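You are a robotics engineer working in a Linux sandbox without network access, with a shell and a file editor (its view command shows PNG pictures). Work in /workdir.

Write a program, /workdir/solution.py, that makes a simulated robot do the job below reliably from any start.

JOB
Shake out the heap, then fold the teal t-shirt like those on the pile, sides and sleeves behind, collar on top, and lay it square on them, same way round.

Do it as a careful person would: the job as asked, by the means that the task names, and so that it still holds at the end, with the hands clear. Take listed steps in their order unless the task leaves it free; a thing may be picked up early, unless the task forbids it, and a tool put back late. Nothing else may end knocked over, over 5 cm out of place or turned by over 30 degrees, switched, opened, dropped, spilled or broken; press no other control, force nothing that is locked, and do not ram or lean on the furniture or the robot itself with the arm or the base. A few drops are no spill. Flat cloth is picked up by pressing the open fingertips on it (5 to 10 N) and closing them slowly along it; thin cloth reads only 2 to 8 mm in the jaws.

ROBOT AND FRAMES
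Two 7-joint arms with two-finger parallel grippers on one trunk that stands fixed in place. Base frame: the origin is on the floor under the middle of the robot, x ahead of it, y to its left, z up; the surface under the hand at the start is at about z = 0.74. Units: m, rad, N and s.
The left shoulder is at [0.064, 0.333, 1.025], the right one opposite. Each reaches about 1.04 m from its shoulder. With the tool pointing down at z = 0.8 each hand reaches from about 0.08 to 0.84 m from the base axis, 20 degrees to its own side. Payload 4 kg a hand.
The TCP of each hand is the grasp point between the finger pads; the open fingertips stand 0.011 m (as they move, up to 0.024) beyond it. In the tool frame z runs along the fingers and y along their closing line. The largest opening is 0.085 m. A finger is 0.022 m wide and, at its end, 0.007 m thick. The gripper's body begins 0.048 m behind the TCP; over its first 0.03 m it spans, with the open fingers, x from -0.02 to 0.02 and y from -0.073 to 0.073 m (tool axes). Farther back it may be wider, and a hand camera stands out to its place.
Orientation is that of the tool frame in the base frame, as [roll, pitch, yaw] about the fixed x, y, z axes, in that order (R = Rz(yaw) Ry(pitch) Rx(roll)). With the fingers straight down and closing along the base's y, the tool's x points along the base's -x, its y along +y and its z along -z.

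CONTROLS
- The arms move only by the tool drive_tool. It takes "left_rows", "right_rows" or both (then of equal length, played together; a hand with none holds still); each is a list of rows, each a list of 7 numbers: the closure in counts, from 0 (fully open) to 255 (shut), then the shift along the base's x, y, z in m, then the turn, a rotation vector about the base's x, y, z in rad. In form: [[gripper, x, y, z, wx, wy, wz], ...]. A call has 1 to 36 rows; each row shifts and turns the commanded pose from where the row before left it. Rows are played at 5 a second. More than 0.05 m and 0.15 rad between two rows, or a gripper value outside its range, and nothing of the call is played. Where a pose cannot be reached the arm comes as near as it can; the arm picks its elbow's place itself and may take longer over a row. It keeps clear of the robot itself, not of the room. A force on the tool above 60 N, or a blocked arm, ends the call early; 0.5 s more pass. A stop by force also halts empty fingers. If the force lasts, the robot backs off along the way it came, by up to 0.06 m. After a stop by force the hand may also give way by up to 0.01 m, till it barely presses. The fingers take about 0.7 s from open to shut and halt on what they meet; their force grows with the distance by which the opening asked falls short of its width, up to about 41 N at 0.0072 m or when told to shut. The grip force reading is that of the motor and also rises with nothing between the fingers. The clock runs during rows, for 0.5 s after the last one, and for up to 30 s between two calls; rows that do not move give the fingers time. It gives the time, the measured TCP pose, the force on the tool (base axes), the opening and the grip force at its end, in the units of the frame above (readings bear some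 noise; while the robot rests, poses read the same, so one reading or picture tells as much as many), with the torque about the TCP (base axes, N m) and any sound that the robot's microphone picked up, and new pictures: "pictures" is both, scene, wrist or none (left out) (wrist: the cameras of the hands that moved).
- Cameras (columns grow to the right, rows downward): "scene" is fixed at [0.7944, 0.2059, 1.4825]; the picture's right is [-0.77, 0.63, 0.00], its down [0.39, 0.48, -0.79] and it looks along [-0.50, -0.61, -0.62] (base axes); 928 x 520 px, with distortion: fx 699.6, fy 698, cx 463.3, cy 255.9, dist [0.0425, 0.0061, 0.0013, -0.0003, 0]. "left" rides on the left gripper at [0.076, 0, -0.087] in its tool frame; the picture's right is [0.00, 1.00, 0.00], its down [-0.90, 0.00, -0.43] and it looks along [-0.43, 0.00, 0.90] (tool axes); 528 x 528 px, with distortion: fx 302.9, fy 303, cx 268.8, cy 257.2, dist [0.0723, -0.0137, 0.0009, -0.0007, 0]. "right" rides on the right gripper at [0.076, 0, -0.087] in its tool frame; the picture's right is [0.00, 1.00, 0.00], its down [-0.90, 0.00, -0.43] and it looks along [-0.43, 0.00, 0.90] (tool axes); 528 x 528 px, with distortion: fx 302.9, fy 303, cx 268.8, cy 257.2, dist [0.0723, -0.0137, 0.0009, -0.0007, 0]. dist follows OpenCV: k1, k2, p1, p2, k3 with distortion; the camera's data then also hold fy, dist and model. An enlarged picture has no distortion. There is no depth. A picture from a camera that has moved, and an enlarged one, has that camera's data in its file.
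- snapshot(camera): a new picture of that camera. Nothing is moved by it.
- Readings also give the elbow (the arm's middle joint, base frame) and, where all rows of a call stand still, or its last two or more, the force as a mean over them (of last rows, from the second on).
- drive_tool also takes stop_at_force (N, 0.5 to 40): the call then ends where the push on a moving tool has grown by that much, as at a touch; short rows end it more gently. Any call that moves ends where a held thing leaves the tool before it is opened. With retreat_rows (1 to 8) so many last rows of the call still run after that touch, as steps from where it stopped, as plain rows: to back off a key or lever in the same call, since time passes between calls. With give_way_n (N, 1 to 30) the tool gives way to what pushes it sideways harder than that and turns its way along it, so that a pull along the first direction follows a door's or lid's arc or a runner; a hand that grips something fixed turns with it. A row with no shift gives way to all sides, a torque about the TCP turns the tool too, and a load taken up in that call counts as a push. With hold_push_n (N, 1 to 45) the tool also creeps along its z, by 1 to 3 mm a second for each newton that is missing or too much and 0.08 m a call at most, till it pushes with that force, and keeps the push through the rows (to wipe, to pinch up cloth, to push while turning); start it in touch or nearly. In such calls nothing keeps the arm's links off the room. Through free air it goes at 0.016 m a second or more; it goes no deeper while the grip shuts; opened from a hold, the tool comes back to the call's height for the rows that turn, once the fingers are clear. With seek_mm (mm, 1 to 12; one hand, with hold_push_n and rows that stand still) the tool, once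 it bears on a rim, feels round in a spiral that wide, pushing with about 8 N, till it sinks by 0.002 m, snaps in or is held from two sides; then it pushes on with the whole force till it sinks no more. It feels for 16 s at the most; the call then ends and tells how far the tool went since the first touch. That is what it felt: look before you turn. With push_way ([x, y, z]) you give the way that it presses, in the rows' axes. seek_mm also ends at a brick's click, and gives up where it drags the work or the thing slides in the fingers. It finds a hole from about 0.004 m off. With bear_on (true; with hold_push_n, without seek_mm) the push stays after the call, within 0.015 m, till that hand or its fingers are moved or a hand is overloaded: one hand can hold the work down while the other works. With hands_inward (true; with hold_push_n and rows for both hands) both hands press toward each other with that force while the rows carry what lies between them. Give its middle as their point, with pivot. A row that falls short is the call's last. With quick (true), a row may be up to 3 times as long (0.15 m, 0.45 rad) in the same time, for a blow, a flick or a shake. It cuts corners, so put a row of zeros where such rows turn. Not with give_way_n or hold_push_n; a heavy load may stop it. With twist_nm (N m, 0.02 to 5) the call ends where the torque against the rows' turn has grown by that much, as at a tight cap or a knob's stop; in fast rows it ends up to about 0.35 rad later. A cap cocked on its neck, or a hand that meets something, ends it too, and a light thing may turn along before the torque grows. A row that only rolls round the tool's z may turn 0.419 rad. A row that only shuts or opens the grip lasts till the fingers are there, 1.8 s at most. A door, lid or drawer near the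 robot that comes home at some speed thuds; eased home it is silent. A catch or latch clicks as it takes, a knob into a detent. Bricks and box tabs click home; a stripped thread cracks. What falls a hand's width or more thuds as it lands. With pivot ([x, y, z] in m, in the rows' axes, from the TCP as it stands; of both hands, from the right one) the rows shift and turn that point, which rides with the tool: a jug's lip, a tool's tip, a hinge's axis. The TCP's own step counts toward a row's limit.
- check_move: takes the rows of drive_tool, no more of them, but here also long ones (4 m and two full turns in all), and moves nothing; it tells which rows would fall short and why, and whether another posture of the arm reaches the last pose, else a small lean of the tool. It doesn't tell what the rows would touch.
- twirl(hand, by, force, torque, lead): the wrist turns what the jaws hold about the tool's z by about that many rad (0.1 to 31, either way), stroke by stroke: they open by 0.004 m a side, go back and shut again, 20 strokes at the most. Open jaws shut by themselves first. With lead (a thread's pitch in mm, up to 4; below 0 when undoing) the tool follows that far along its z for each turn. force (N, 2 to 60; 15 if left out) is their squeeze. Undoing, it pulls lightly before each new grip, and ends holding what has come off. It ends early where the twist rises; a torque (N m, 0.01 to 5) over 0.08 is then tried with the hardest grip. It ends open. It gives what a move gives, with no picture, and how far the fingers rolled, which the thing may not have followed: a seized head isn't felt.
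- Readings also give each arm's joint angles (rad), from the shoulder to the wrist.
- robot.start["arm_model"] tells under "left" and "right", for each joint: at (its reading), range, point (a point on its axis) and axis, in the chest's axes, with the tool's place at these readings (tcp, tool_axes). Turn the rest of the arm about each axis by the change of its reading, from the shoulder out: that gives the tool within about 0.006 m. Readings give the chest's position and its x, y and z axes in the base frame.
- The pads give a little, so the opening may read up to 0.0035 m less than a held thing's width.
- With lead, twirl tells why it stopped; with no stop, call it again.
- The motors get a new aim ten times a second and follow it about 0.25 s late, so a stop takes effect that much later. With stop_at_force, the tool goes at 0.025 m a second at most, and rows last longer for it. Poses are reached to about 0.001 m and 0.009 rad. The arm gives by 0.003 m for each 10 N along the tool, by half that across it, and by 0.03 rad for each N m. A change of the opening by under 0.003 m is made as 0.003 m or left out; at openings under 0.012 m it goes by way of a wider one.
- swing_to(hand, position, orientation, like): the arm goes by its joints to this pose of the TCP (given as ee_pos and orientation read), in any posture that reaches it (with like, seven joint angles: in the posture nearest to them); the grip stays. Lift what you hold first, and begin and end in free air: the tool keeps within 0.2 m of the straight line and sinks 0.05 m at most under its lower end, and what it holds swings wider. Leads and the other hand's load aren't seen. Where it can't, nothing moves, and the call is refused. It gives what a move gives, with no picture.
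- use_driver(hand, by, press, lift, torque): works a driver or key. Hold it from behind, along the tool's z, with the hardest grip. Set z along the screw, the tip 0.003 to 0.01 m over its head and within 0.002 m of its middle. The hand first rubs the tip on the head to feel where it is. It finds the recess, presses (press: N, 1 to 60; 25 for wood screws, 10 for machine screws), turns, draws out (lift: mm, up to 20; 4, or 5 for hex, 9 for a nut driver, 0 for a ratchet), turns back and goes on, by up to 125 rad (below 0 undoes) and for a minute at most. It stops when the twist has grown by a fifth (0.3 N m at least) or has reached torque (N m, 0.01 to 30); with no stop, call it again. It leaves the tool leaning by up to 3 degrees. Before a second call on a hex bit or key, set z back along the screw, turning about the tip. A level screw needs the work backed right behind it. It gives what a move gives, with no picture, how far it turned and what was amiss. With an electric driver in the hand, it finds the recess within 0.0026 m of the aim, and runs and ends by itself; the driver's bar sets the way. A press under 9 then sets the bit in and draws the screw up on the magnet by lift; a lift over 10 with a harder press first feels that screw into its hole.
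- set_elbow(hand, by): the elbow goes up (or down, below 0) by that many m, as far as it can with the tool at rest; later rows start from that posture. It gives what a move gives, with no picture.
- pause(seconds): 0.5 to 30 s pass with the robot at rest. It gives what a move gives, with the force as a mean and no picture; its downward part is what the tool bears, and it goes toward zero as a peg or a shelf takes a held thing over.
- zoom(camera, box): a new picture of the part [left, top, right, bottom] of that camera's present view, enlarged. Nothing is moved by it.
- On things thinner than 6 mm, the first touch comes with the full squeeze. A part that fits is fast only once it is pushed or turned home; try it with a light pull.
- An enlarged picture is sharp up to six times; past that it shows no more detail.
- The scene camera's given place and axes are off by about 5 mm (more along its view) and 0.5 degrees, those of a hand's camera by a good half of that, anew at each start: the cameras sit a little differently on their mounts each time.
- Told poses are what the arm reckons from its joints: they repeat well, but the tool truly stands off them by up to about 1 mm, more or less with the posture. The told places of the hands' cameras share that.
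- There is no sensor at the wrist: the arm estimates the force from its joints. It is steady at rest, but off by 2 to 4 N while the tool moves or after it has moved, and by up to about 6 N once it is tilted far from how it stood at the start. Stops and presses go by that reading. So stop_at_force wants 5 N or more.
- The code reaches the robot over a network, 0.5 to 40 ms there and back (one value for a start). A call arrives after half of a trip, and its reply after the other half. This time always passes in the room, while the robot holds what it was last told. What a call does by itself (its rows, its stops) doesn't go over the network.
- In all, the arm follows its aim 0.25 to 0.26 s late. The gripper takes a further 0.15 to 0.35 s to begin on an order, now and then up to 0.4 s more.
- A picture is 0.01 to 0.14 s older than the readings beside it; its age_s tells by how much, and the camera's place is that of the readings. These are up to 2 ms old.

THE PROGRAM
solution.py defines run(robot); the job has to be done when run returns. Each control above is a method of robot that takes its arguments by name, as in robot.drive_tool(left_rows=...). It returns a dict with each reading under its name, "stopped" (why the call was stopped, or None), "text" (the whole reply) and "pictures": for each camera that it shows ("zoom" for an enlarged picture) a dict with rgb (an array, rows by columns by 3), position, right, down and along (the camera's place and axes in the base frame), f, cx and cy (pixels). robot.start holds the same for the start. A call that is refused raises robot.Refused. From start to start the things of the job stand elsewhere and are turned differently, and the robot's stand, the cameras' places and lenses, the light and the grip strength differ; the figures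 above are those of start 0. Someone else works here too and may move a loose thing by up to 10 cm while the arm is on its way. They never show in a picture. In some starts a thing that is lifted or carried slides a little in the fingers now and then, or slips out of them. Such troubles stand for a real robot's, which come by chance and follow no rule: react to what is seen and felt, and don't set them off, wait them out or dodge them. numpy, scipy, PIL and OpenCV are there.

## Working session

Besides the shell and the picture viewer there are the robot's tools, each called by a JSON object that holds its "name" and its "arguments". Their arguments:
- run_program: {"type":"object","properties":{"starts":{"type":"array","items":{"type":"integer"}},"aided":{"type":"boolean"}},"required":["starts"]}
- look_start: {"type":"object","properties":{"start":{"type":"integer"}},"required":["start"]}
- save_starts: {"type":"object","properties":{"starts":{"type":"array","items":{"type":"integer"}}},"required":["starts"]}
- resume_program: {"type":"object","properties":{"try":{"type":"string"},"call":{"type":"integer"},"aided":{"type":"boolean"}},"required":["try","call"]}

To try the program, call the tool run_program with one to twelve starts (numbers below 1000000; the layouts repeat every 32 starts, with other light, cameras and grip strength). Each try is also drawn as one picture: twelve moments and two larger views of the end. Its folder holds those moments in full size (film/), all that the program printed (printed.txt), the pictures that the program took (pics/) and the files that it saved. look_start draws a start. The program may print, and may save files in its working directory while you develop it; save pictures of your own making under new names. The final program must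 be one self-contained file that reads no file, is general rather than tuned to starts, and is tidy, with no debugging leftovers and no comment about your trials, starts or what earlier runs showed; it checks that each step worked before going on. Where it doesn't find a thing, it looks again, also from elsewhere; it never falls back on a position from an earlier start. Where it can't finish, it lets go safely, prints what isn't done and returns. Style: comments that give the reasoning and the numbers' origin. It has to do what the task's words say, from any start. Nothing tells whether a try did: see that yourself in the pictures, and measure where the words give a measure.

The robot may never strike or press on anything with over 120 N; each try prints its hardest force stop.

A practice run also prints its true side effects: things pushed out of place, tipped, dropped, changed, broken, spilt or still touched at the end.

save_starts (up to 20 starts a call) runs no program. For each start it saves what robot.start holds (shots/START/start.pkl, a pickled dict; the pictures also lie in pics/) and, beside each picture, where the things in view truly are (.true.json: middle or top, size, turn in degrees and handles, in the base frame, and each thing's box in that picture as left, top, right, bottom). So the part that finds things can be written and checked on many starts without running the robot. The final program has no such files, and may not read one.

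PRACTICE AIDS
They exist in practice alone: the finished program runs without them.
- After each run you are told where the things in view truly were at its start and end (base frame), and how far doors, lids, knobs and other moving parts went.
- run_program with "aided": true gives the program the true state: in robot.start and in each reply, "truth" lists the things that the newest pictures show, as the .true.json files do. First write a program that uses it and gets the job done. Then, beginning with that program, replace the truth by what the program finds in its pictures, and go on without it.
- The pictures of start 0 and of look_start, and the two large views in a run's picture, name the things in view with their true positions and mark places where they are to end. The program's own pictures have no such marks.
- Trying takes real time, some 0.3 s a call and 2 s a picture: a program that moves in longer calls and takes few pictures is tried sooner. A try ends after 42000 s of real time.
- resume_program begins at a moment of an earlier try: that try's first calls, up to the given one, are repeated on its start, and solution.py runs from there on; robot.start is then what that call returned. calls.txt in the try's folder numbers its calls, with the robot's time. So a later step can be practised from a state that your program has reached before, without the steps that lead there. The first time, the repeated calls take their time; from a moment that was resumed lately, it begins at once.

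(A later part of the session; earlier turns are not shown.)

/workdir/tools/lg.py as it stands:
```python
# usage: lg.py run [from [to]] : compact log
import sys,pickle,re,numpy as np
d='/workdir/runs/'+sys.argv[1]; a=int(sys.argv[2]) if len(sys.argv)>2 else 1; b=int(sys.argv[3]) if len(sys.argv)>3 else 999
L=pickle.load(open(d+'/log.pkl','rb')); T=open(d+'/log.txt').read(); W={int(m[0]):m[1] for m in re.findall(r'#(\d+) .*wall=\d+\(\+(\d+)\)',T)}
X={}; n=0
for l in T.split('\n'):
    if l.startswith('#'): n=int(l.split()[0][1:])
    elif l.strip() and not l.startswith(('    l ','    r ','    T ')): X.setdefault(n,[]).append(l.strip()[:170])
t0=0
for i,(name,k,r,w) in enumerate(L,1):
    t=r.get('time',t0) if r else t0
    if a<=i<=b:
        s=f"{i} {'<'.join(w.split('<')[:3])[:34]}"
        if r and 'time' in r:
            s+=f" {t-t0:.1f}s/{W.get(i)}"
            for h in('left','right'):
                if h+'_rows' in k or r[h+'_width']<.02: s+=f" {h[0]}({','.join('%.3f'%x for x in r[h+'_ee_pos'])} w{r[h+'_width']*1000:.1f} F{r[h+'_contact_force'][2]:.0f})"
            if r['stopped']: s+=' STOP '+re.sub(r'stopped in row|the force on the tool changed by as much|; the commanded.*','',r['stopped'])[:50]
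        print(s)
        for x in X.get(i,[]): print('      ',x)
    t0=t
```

```bash
cd /workdir/runs; for s in 0 5 19 23 29 31; do echo == $s; ls -la --time-style=full-iso 011_start$s | cut -c25-; tail -n 4 011_start$s/log.txt | cut -c1-200; cat 011_start$s/printed.txt | tail -3; tail -n 2 011_start$s/calls.txt | cut -c1-200; done
```

```text
== 0

t  4096 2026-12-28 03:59:26.838219625 +0000 .
t  4096 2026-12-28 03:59:13.814219149 +0000 ..
t  4096 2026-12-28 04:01:22.732728390 +0000 .link
t 41287 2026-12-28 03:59:13.903749229 +0000 fold_used.txt
t 16254 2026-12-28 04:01:22.731759330 +0000 log.pkl
t  2853 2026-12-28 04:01:22.732130680 +0000 log.txt
t  4096 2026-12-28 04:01:22.712967771 +0000 pics
t     0 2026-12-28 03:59:13.530219138 +0000 printed.txt
t   702 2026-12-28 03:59:12.965613565 +0000 solution.py
    T [[0.527, -0.354, 0.742], [0.561, -0.368, 0.741], [0.539, -0.436, 0.77], [0.537, -0.422, 0.744]] [0.69, -0.398, 0.819] 0.13 0.881
#8 drive_tool[4] move<grasp_heap<step t=16.9 wall=129(+84) stop=None
    r [0.644, -0.3772, 0.8404] w 0.0852 F [0.9, -1.2, -0.3] q [-0.06, 0.84, 0.04, 1.26, -0.03, 1.05, 0.03] e [0.37, -0.36, 1.31]
    T [[0.526, -0.354, 0.742], [0.561, -0.368, 0.741], [0.539, -0.435, 0.769], [0.537, -0.422, 0.743]] [0.695, -0.4, 0.812] 0.13 0.859
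== 5

t   4096 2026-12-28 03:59:25.842219588 +0000 .
t   4096 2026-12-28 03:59:13.814219149 +0000 ..
t   4096 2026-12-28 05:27:03.635187198 +0000 .link
t  41287 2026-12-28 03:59:13.468230095 +0000 fold_used.txt
t 161203 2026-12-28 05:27:03.633826138 +0000 log.pkl
t  23070 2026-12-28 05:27:03.634746818 +0000 log.txt
t   4096 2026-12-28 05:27:03.610115960 +0000 pics
t      0 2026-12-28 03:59:13.154112184 +0000 printed.txt
t    702 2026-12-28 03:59:12.601831256 +0000 solution.py
#56 drive_tool[3] press<pinch<fold_across<step t=115.4 wall=5270(+130) stop=None
    l [0.681, -0.0758, 0.7667] w 0.0355 F [-2.1, 2.2, 7.0] q [0.55, 1.24, -0.1, 0.62, 0.11, 1.14, -0.03] e [0.4, 0.13, 1.16]
    r [0.3325, -0.0913, 0.7679] w 0.0355 F [0.1, 1.3, 5.1] q [0.58, 0.63, -0.19, 2.13, 0.28, 0.4, -0.96] e [0.27, -0.2, 1.37]
    T [[0.676, 0.205, 0.742], [0.374, 0.21, 0.794], [0.439, -0.318, 0.747], [0.808, -0.309, 0.743]] [0.469, -0.436, 0.742] 0.77 0.811
== 19

t   4096 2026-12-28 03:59:27.190219638 +0000 .
t   4096 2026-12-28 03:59:13.814219149 +0000 ..
t   4096 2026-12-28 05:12:19.304802529 +0000 .link
t  41287 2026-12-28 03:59:14.734747929 +0000 fold_used.txt
t 120513 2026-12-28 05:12:19.303492169 +0000 log.pkl
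t  17056 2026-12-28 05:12:19.304443679 +0000 log.txt
t   4096 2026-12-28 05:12:19.278373560 +0000 pics
t      0 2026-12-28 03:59:14.374219169 +0000 printed.txt
t    702 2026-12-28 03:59:13.819681274 +0000 solution.py
#43 drive_tool[9] press<pinch<take_extreme<take_shoulder<shake_out<step t=99.0 wall=4385(+169) stop=None
    l [0.3169, 0.2633, 0.8167] w 0.0064 F [0.4, -1.1, -0.3] q [-0.04, 0.4, -0.37, 2.38, 0.35, 0.42, -0.46] e [0.22, 0.34, 1.41]
    r [0.6329, 0.0265, 0.7684] w 0.0504 F [-0.8, -1.3, 6.1] q [0.49, 1.16, -0.17, 0.81, 0.16, 1.18, -0.07] e [0.4, -0.15, 1.2]
    T [[0.658, 0.045, 0.755], [0.326, 0.263, 0.795], [0.345, 0.252, 0.811], [0.294, -0.349, 0.744]] [0.384, -0.069, 0.742] 0.3 0.831
== 23

t   4096 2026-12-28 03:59:23.994219521 +0000 .
t   4096 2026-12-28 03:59:13.814219149 +0000 ..
t   4096 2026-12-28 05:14:33.100625974 +0000 .link
t  41287 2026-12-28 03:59:11.908458098 +0000 fold_used.txt
t 119258 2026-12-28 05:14:33.094067174 +0000 log.pkl
t  17186 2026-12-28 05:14:33.094682914 +0000 log.txt
t   4096 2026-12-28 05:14:33.072432815 +0000 pics
t      0 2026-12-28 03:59:11.528480400 +0000 printed.txt
t    702 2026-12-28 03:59:10.999112542 +0000 solution.py
#43 drive_tool[1] press<pinch<take_extreme<take_shoulder<shake_out<step t=95.0 wall=4521(+246) stop=None
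    l [0.3052, 0.2702, 0.8206] w 0.0078 F [1.8, -0.1, 5.9] q [-0.01, 0.35, -0.31, 2.42, 0.28, 0.39, -0.37] e [0.2, 0.34, 1.42]
    r [0.5868, 0.0794, 0.7664] w 0.0052 F [-2.3, 2.6, 6.9] q [0.58, 1.13, -0.19, 0.88, 0.17, 1.13, -0.09] e [0.38, -0.12, 1.21]
    T [[0.604, 0.091, 0.758], [0.301, 0.274, 0.804], [0.324, 0.263, 0.803], [0.303, -0.35, 0.751]] [0.48, -0.028, 0.748] 0.31 0.828
== 29

t   4096 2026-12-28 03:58:42.154217992 +0000 .
t   4096 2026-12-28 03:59:13.814219149 +0000 ..
t   4096 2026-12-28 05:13:05.042407152 +0000 .link
t  41287 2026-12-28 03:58:30.034194234 +0000 fold_used.txt
t 134574 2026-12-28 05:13:05.041477302 +0000 log.pkl
t  16799 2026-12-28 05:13:05.042087462 +0000 log.txt
t   4096 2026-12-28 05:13:05.020785274 +0000 pics
t      0 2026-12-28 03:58:29.702848503 +0000 printed.txt
t    702 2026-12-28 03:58:29.059396412 +0000 solution.py
    T [[0.496, -0.169, 0.742], [0.782, -0.074, 0.742], [0.711, -0.192, 0.741], [0.299, -0.307, 0.748]] [0.465, -0.417, 0.744] 0.31 0.812
#47 drive_tool[1] press<pinch<take_extreme<take_hem<shake_out<step t=98.7 wall=4475(+74) stop=None
    l [0.7547, -0.0668, 0.7692] w 0.0157 F [1.2, 0.4, 8.9] q [0.48, 1.25, -0.15, 0.65, 0.17, 0.9, -0.05] e [0.42, 0.15, 1.16]
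    T [[0.496, -0.166, 0.742], [0.786, -0.075, 0.742], [0.714, -0.186, 0.741], [0.3, -0.309, 0.748]] [0.469, -0.416, 0.744] 0.32 0.812
== 31

t    4096 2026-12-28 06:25:27.434539818 +0000 .
t    4096 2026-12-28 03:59:13.814219149 +0000 ..
t    1744 1970-01-01 00:00:00.000000000 +0000 calls.txt
t    4096 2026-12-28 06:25:27.394539816 +0000 film
t 1031566 1970-01-01 00:00:00.000000000 +0000 film.png
t   41287 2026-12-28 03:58:31.907657442 +0000 fold_used.txt
t  247614 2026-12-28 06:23:14.830976169 +0000 log.pkl
t   35760 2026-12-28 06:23:14.834888109 +0000 log.txt
t    4096 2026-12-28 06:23:14.814180540 +0000 pics
t       7 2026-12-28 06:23:14.834888109 +0000 printed.txt
t     702 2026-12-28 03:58:30.994868776 +0000 solution.py
    if time.time()-s.t0>s.limit: raise Abort('wall time')
                                 ^^^^^^^^^^^^^^^^^^^^^^^^
logbot.Abort: wall time

failed
82 186.9 s drive_tool
83 191.4 s drive_tooltail: cannot open '011_start0/calls.txt' for reading: No such file or directory
tail: cannot open '011_start5/calls.txt' for reading: No such file or directory
tail: cannot open '011_start19/calls.txt' for reading: No such file or directory
tail: cannot open '011_start23/calls.txt' for reading: No such file or directory
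tail: cannot open '011_start29/calls.txt' for reading: No such file or directory
```

```bash
cd /workdir; for s in 0 19 23 29; do echo == $s; python tools/lg.py 011_start$s | cut -c1-170 | tail -n 9; done; echo; grep -h -o "(+[0-9]*)" runs/011_*/log.txt | tr -d '(+)' | sort -n | tail -n 30 | tr '\n' ' '
```

```text
== 0
1 unpark<survey 4.7s/13 l(0.450,0.120,1.100 w85.2 F-0) r(0.451,-0.280,1.100 w85.2 F0)
2 unpark<survey 3.9s/10
3 unpark<survey 3.6s/9
4 photo<take_photos<survey
5 photo<take_photos<survey
       shirt at [ 1.34e-01 -8.26e-01  1.35e+02], outline 0.00, body 0.00, print []
6 move<grasp_heap<step 2.5s/8 l(0.495,0.207,1.171 w85.2 F-1) r(0.630,-0.378,1.042 w85.2 F-3)
7 photo<grasp_heap<step
8 move<grasp_heap<step 2.2s/84 r(0.644,-0.377,0.840 w85.2 F-0)
== 19
35 move<spread<shake_out 1.0s/53 l(0.748,0.250,1.315 w6.8 F0) r(0.745,-0.365,1.311 w4.8 F0)
36 move<shake<spread 1.7s/79 l(0.744,0.252,1.326 w6.8 F3) r(0.742,-0.365,1.320 w4.4 F3)
37 move<carry<spread 4.7s/215 l(0.317,0.263,0.817 w6.4 F0) r(0.318,-0.348,0.792 w4.4 F0)
38 grip<release<take_shoulder 1.1s/57 l(0.317,0.263,0.817 w6.4 F0) r(0.318,-0.348,0.792 w35.6 F0)
39 move<release<take_shoulder 1.0s/61 l(0.317,0.263,0.817 w6.4 F0) r(0.313,-0.350,0.902 w35.6 F-1)
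40 move<take_shoulder<shake_out 2.6s/238 l(0.317,0.263,0.817 w6.4 F0) r(0.625,-0.179,1.121 w84.8 F0)
41 photo<extreme<take_extreme
42 move<pinch<take_extreme 1.9s/131 l(0.317,0.264,0.817 w6.4 F-0) r(0.633,0.028,0.789 w50.0 F1)
43 press<pinch<take_extreme 2.3s/169 l(0.317,0.263,0.817 w6.4 F-0) r(0.633,0.026,0.768 w50.4 F6)
== 23
35 move<carry<spread 4.0s/227 l(0.306,0.270,0.821 w7.8 F6) r(0.303,-0.321,0.796 w5.2 F0)
36 grip<release<take_shoulder 1.1s/93 l(0.306,0.270,0.821 w7.8 F6) r(0.303,-0.321,0.796 w35.2 F-0)
37 move<release<take_shoulder 1.1s/62 l(0.305,0.270,0.821 w7.8 F6) r(0.301,-0.321,0.903 w35.2 F-0)
38 move<take_shoulder<shake_out 1.9s/112 l(0.305,0.270,0.821 w7.8 F5) r(0.614,-0.171,1.120 w85.1 F-3)
39 photo<extreme<take_extreme
40 move<pinch<take_extreme 1.9s/147 l(0.305,0.270,0.821 w7.8 F6) r(0.589,0.078,0.790 w60.3 F2)
41 press<pinch<take_extreme 2.4s/225 l(0.305,0.270,0.821 w7.8 F6) r(0.587,0.077,0.761 w60.7 F3)
42 press<pinch<take_extreme 1.1s/119 l(0.305,0.270,0.821 w7.8 F6) r(0.588,0.077,0.760 w60.7 F6)
43 press<pinch<take_extreme 2.4s/246 l(0.305,0.270,0.821 w7.8 F6) r(0.587,0.079,0.766 w5.2 F7)
== 29
39 move<shake<hang 2.6s/114 r(0.709,-0.048,1.554 w5.1 F-2)
40 move<take_hem<shake_out 5.3s/228 r(0.371,-0.337,0.882 w5.1 F2)
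41 grip<take_hem<shake_out 1.8s/142 r(0.371,-0.337,0.882 w85.1 F2)
42 move<take_hem<shake_out 2.2s/70 l(0.562,-0.033,1.070 w85.1 F2) r(0.674,-0.367,1.171 w85.1 F-2)
43 photo<extreme<take_extreme
44 move<pinch<take_extreme 2.8s/58 l(0.752,-0.066,0.781 w50.6 F1)
45 press<pinch<take_extreme 2.3s/141 l(0.753,-0.067,0.766 w50.9 F8)
46 press<pinch<take_extreme 1.5s/77 l(0.754,-0.068,0.768 w30.7 F11)
47 press<pinch<take_extreme 1.4s/74 l(0.755,-0.067,0.769 w15.7 F9)

295 295 296 301 302 317 319 321 325 325 328 333 333 341 343 348 355 366 377 382 387 454 470 479 481 503 507 507 511 520 
```

```bash
cd /workdir/tools; python tops.py tips 0.9 4 011_start5 011_start16 011_start31 011_start19 011_start23 011_start27 011_start1
```

```text
(no output)
```

View /workdir/v/a.png

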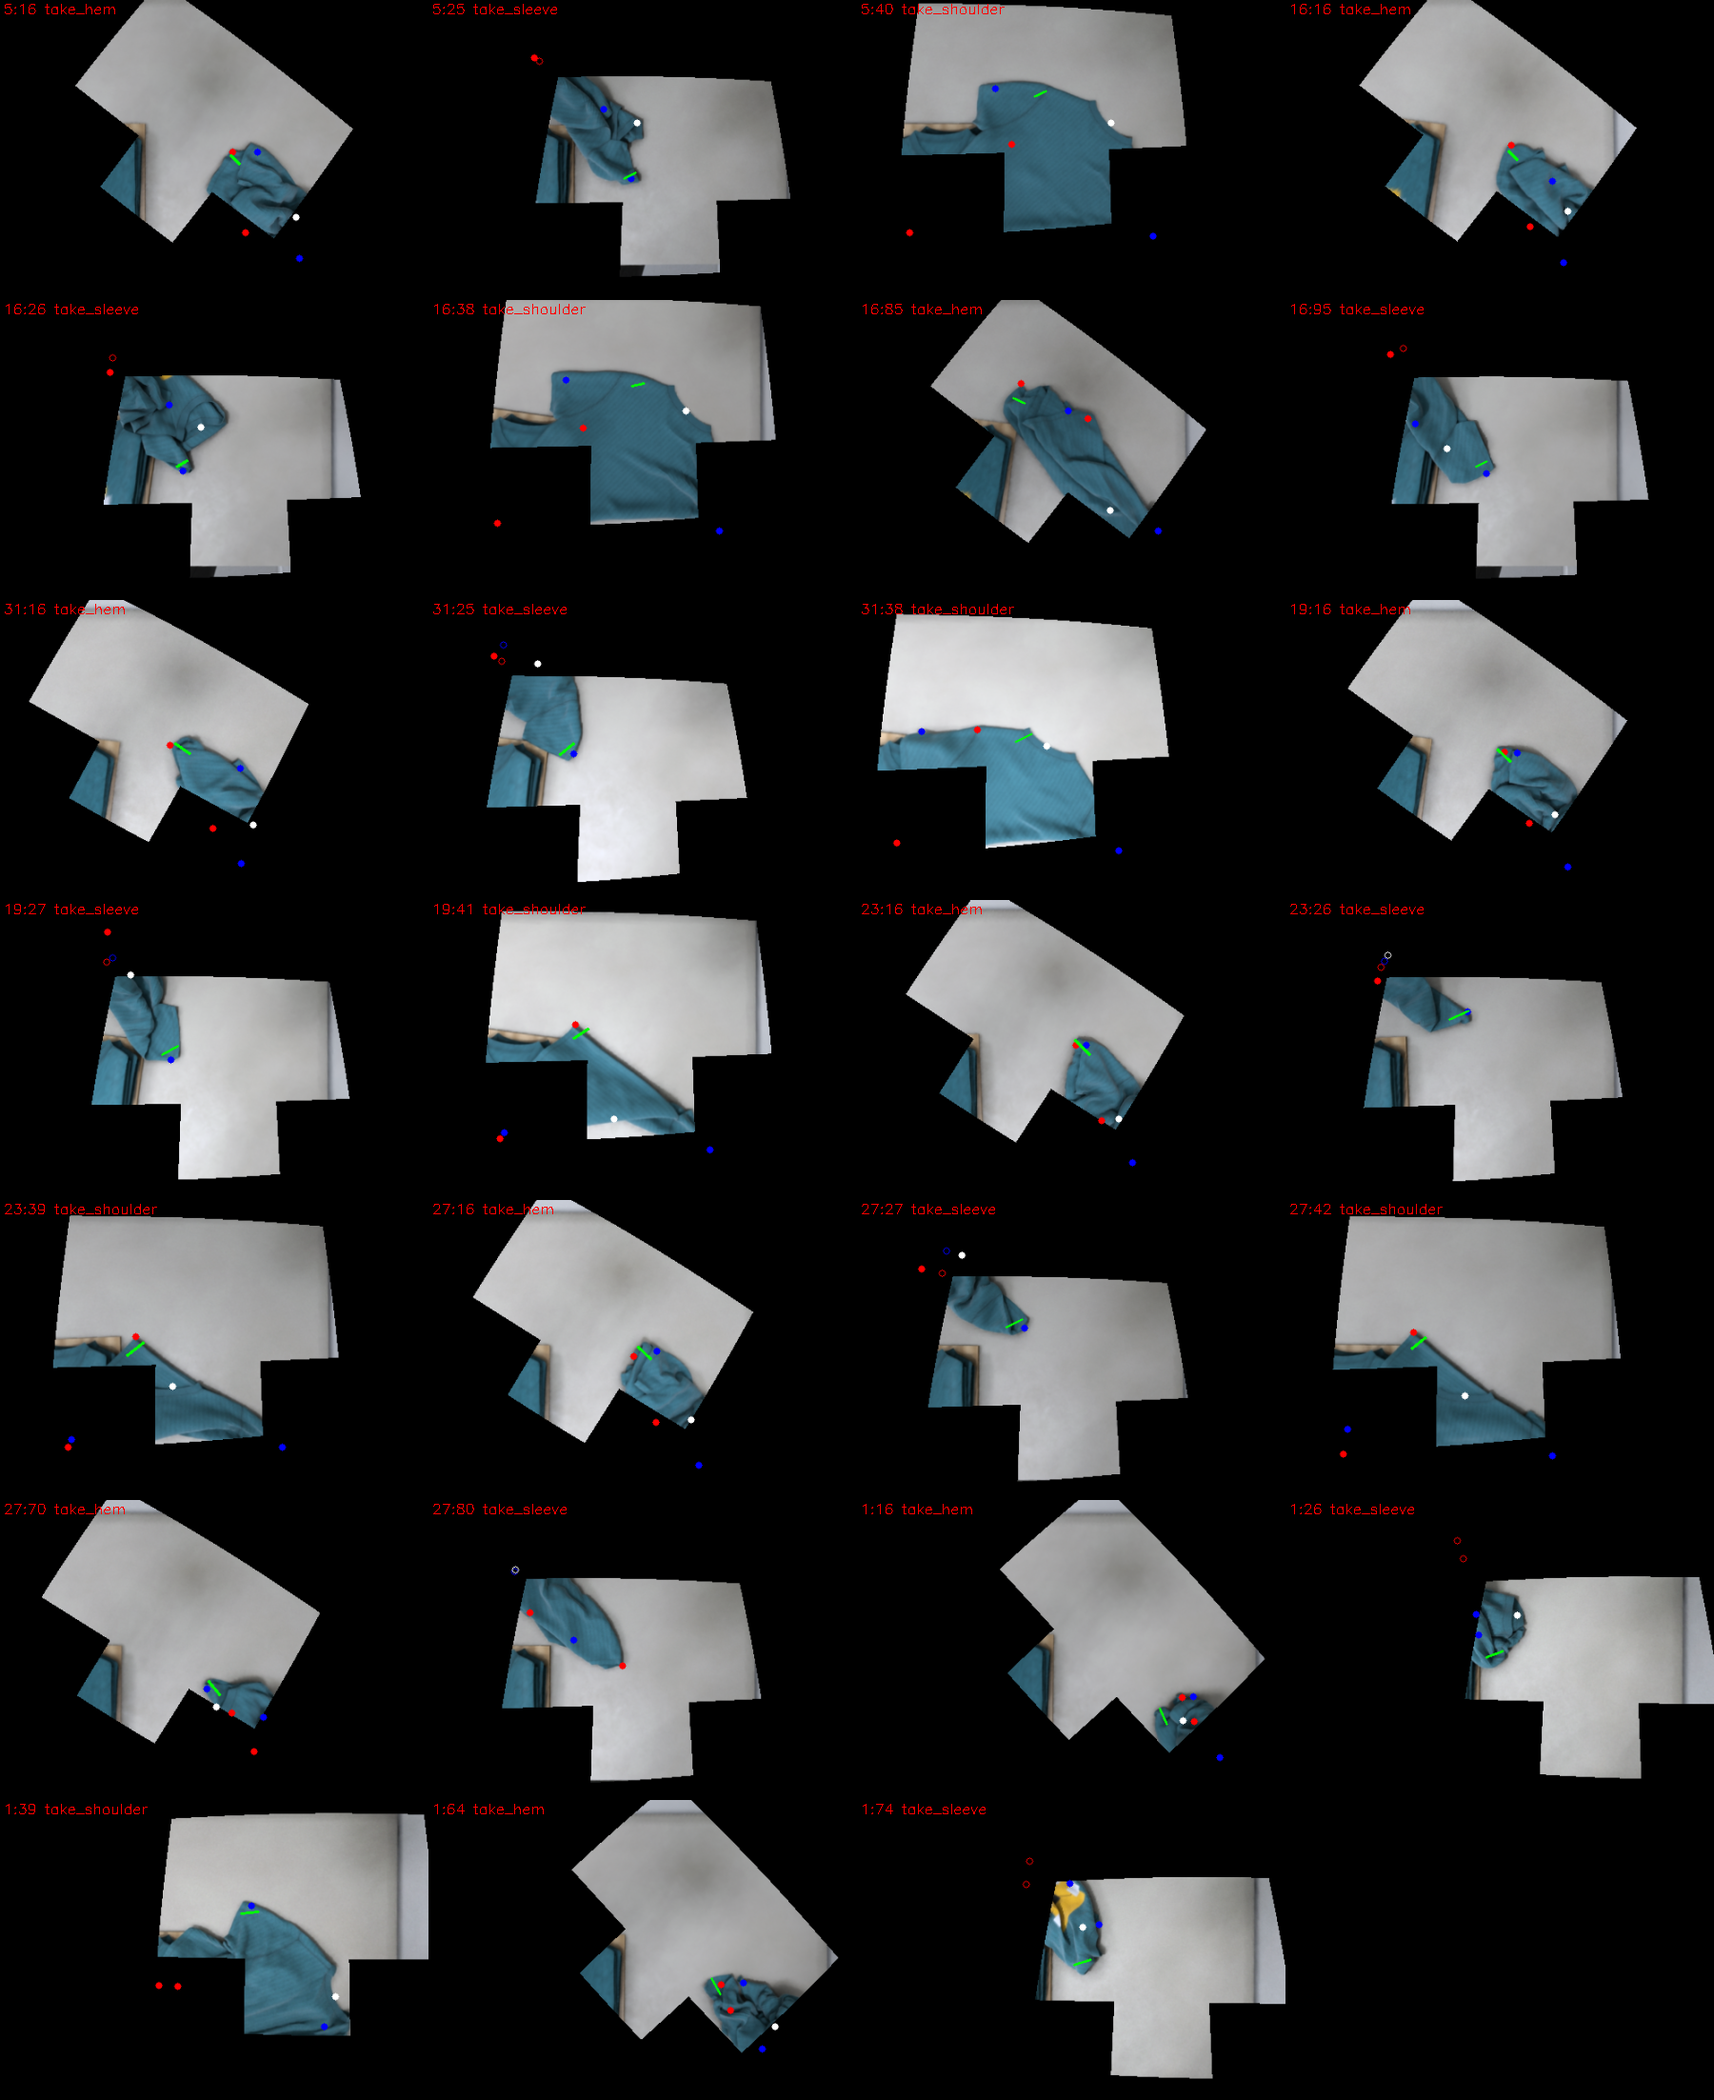

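```bash
cd /workdir/tools; python tops.py both 0.8 4 011_start2 011_start9 011_start10 011_start29; cd ..; for s in 1 9 10 16 27 2; do echo == $s; python tools/lg.py 011_start$s 50 | grep -E "press|grip<grasp|hang<take_hem|setback|shirt at" | cut -c1-150; done
```

```text
== 1
       shirt at [  0.498  -0.257 -56.195], outline 0.34, body 0.86, print []
55 press<pinch<grasp_heap 3.4s/173 r(0.496,-0.296,0.764 w50.4 F3)
56 press<pinch<grasp_heap 1.1s/94 r(0.496,-0.296,0.763 w51.2 F10)
57 press<pinch<grasp_heap 5.6s/247 r(0.497,-0.296,0.767 w6.8 F9)
58 move<hang<take_hem 2.3s/87 l(0.495,0.130,1.171 w84.8 F2) r(0.605,-0.255,1.165 w6.0 F-2)
59 move<hang<take_hem 2.1s/59 r(0.708,-0.216,1.555 w6.0 F-4)
66 press<pinch<take_extreme 2.4s/95 l(0.475,-0.360,0.768 w50.0 F4)
67 press<pinch<take_extreme 1.1s/48 l(0.475,-0.360,0.767 w50.0 F8)
68 press<pinch<take_extreme 5.6s/219 l(0.475,-0.362,0.770 w4.4 F9)
76 press<pinch<take_extreme 2.3s/68 l(0.819,-0.019,1.205 w4.0 F-1) r(0.548,-0.186,0.765 w50.4 F3)
77 press<pinch<take_extreme 1.2s/37 l(0.818,-0.019,1.205 w4.0 F-1) r(0.549,-0.187,0.764 w50.8 F8)
78 press<pinch<take_extreme 3.1s/157 l(0.818,-0.019,1.205 w4.0 F-1) r(0.550,-0.186,0.768 w4.4 F8)
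== 9
       shirt at [ 3.4500e-01  1.2000e-02 -9.7473e+01], outline 0.29, body 0.65, print []
61 press<pinch<grasp_heap 3.3s/9 r(0.436,-0.007,0.789 w50.4 F3)
62 press<pinch<grasp_heap 1.1s/4 r(0.436,-0.007,0.786 w50.4 F3)
63 press<pinch<grasp_heap 1.1s/4 r(0.436,-0.007,0.784 w50.4 F2)
64 press<pinch<grasp_heap 1.1s/10 r(0.436,-0.007,0.780 w50.4 F3)
65 press<pinch<grasp_heap 1.2s/14 r(0.436,-0.007,0.778 w50.4 F2)
66 press<pinch<grasp_heap 1.1s/25 r(0.436,-0.007,0.774 w50.4 F3)
       setback: the fingers found nothing to press on
       shirt at [ 2.35000e-01 -3.50000e-02 -1.68893e+02], outline 0.22, body 0.67, print []
72 press<pinch<grasp_heap 3.3s/10 r(0.435,-0.007,0.784 w50.4 F2)
73 press<pinch<grasp_heap 1.2s/4 r(0.435,-0.007,0.781 w50.4 F2)
74 press<pinch<grasp_heap 1.1s/15 r(0.435,-0.007,0.777 w50.4 F2)
75 press<pinch<grasp_heap 1.1s/20 r(0.435,-0.007,0.774 w50.4 F2)
76 press<pinch<grasp_heap 1.1s/24 r(0.435,-0.007,0.772 w50.4 F2)
77 press<pinch<grasp_heap 1.1s/36 r(0.435,-0.007,0.769 w50.4 F1)
       setback: the fingers found nothing to press on
       shirt at [ 2.35000e-01 -3.30000e-02 -1.69278e+02], outline 0.22, body 0.67, print []
83 press<pinch<grasp_heap 3.3s/9 r(0.435,-0.007,0.785 w50.4 F3)
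84 press<pinch<grasp_heap 1.6s/5 r(0.435,-0.007,0.785 w0.0 F3)
       setback: no cloth in the right hand
       shirt at [ 2.35000e-01 -3.50000e-02 -1.68812e+02], outline 0.22, body 0.67, print []
90 press<pinch<grasp_heap 3.4s/9 r(0.435,-0.008,0.789 w50.4 F2)
91 press<pinch<grasp_heap 1.1s/4 r(0.435,-0.008,0.786 w50.4 F4)
92 press<pinch<grasp_heap 1.5s/5 r(0.435,-0.007,0.784 w0.0 F3)
       setback: no cloth in the right hand
       shirt at [ 3.4500e-01  1.1000e-02 -9.7392e+01], outline 0.29, body 0.65, print []
98 press<pinch<grasp_heap 3.3s/9 r(0.436,-0.007,0.786 w50.4 F2)
99 press<pinch<grasp_heap 1.1s/4 r(0.436,-0.007,0.781 w50.4 F2)
100 press<pinch<grasp_heap 1.1s/13 r(0.436,-0.007,0.778 w50.4 F3)
101 press<pinch<grasp_heap 1.4s/18 r(0.436,-0.007,0.778 w0.0 F4)
       setback: no cloth in the right hand
== 10
50 press<pinch<take_extreme 2.3s/244 l(0.820,0.228,1.208 w6.4 F-2) r(0.637,0.071,0.765 w50.4 F6)
51 press<pinch<take_extreme 2.6s/296 l(0.820,0.228,1.208 w6.4 F-2) r(0.638,0.071,0.768 w4.0 F7)
62 press<pinch<take_extreme 2.3s/87 l(0.413,0.296,0.818 w6.1 F5) r(0.701,-0.055,0.764 w50.4 F3)
63 press<pinch<take_extreme 1.2s/44 l(0.412,0.296,0.818 w6.1 F5) r(0.701,-0.055,0.763 w50.9 F6)
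64 press<pinch<take_extreme 5.6s/245 l(0.412,0.296,0.818 w6.1 F5) r(0.702,-0.054,0.767 w5.6 F7)
       shirt at [ 6.1000e-01 -6.0000e-03 -6.3842e+01], outline 0.24, body 0.67, print []
77 press<pinch<grasp_heap 3.3s/55 r(0.535,-0.080,0.766 w50.4 F2)
78 press<pinch<grasp_heap 1.2s/41 r(0.536,-0.080,0.765 w50.4 F6)
79 press<pinch<grasp_heap 2.1s/81 r(0.536,-0.077,0.768 w6.4 F7)
80 move<hang<take_hem 2.4s/144 l(0.495,0.378,1.171 w85.1 F-1) r(0.626,-0.024,1.165 w6.1 F-1)
81 move<hang<take_hem 2.3s/64 r(0.711,0.028,1.552 w5.6 F0)
       setback: the shirt is not in view
== 16
       shirt at [  0.486  -0.182 -88.117], outline 0.41, body 0.87, print []
53 press<pinch<turn_over 1.7s/190 l(0.684,-0.039,0.766 w35.3 F6) r(0.702,-0.352,0.765 w35.5 F8)
54 press<pinch<turn_over 1.2s/145 l(0.685,-0.039,0.766 w35.3 F8) r(0.702,-0.353,0.765 w35.5 F10)
55 press<pinch<turn_over 2.3s/275 l(0.685,-0.042,0.767 w2.4 F9) r(0.704,-0.350,0.767 w2.4 F10)
       shirt at [  0.568  -0.206 -89.277], outline 0.35, body 0.90, print []
67 press<pinch<turn_over 1.8s/54 l(0.766,0.131,0.764 w34.8 F4) r(0.779,-0.381,0.766 w35.3 F8)
68 press<pinch<turn_over 1.1s/35 l(0.766,0.131,0.764 w34.8 F9) r(0.779,-0.381,0.766 w35.3 F9)
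69 press<pinch<turn_over 1.3s/39 l(0.767,0.130,0.765 w0.0 F8) r(0.780,-0.378,0.767 w1.9 F9)
       setback: no cloth in the left hand
       shirt at [4.17000e-01 7.40000e-02 1.23362e+02], outline 0.18, body 0.70, print []
77 press<pinch<grasp_heap 3.3s/126 r(0.504,-0.135,0.771 w35.3 F9)
78 press<pinch<grasp_heap 5.6s/325 r(0.504,-0.136,0.771 w3.1 F8)
79 move<hang<take_hem 3.0s/113 l(0.494,0.278,1.171 w85.2 F2) r(0.609,-0.097,1.165 w2.9 F-3)
80 move<hang<take_hem 1.9s/53 r(0.711,-0.060,1.552 w2.9 F-4)
87 press<pinch<take_extreme 2.3s/71 l(0.726,0.002,0.769 w35.5 F4)
88 press<pinch<take_extreme 1.2s/36 l(0.727,0.002,0.767 w35.5 F6)
89 press<pinch<take_extreme 5.5s/257 l(0.728,-0.000,0.768 w7.7 F9)
97 press<pinch<take_extreme 2.3s/145 l(0.819,0.138,1.207 w4.1 F0) r(0.543,-0.099,0.765 w35.5 F10)
       stopped = self.press(targets, 1)['stopped']
       File "/workdir/fold.py", line 395, in press
== 27
       shirt at [ 0.465  0.103 96.748], outline 0.29, body 0.92, print []
59 press<pinch<grasp_heap 3.4s/76 r(0.481,-0.068,0.779 w50.0 F1)
60 press<pinch<grasp_heap 1.2s/35 r(0.480,-0.068,0.771 w50.0 F1)
61 press<pinch<grasp_heap 1.1s/35 r(0.481,-0.068,0.765 w50.0 F3)
62 press<pinch<grasp_heap 1.2s/39 r(0.481,-0.068,0.764 w50.0 F5)
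63 press<pinch<grasp_heap 2.8s/127 r(0.481,-0.067,0.766 w3.6 F7)
64 move<hang<take_hem 3.2s/121 l(0.495,0.349,1.171 w85.3 F1) r(0.598,-0.029,1.166 w3.2 F-1)
65 move<hang<take_hem 2.1s/106 r(0.710,0.009,1.552 w3.2 F-2)
72 press<pinch<take_extreme 2.4s/73 l(0.474,-0.152,0.766 w50.4 F3)
73 press<pinch<take_extreme 1.2s/46 l(0.474,-0.153,0.765 w50.4 F6)
74 press<pinch<take_extreme 5.5s/277 l(0.474,-0.154,0.768 w4.0 F7)
       self.press(targets, rows)
       File "/workdir/fold.py", line 395, in press
== 2
50 press<pinch<take_extreme 5.6s/507 l(0.628,-0.124,0.768 w6.8 F7)
58 press<pinch<take_extreme 2.3s/70 l(0.819,0.094,1.205 w3.0 F-1) r(0.523,-0.171,0.765 w50.2 F2)
59 press<pinch<take_extreme 1.2s/38 l(0.819,0.094,1.205 w3.0 F-1) r(0.523,-0.171,0.764 w50.5 F7)
60 press<pinch<take_extreme 1.3s/47 l(0.819,0.094,1.205 w3.0 F-1) r(0.524,-0.169,0.766 w31.2 F8)
61 press<pinch<take_extreme 1.3s/46 l(0.819,0.094,1.205 w3.0 F-1) r(0.524,-0.169,0.767 w15.6 F7)
62 press<pinch<take_extreme 5.6s/250 l(0.819,0.094,1.205 w3.0 F-1) r(0.524,-0.169,0.767 w8.4 F7)
73 press<pinch<take_extreme 2.4s/78 l(0.354,0.248,0.817 w3.0 F1) r(0.687,-0.256,0.774 w50.5 F1)
74 press<pinch<take_extreme 1.1s/86 l(0.354,0.248,0.817 w3.0 F1) r(0.686,-0.255,0.769 w50.5 F2)
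75 press<pinch<take_extreme 1.2s/50 l(0.354,0.248,0.817 w3.0 F1) r(0.687,-0.255,0.764 w50.5 F3)
76 press<pinch<take_extreme 1.1s/39 l(0.354,0.248,0.817 w3.0 F1) r(0.687,-0.255,0.763 w50.5 F5)
77 press<pinch<take_extreme 1.6s/56 l(0.354,0.248,0.817 w3.0 F1) r(0.688,-0.254,0.765 w31.9 F8)
78 press<pinch<take_extreme 1.8s/73 l(0.354,0.248,0.817 w3.0 F1) r(0.688,-0.254,0.766 w15.6 F7)
79 press<pinch<take_extreme 5.6s/256 l(0.354,0.248,0.817 w3.0 F1) r(0.688,-0.254,0.767 w6.1 F7)
```

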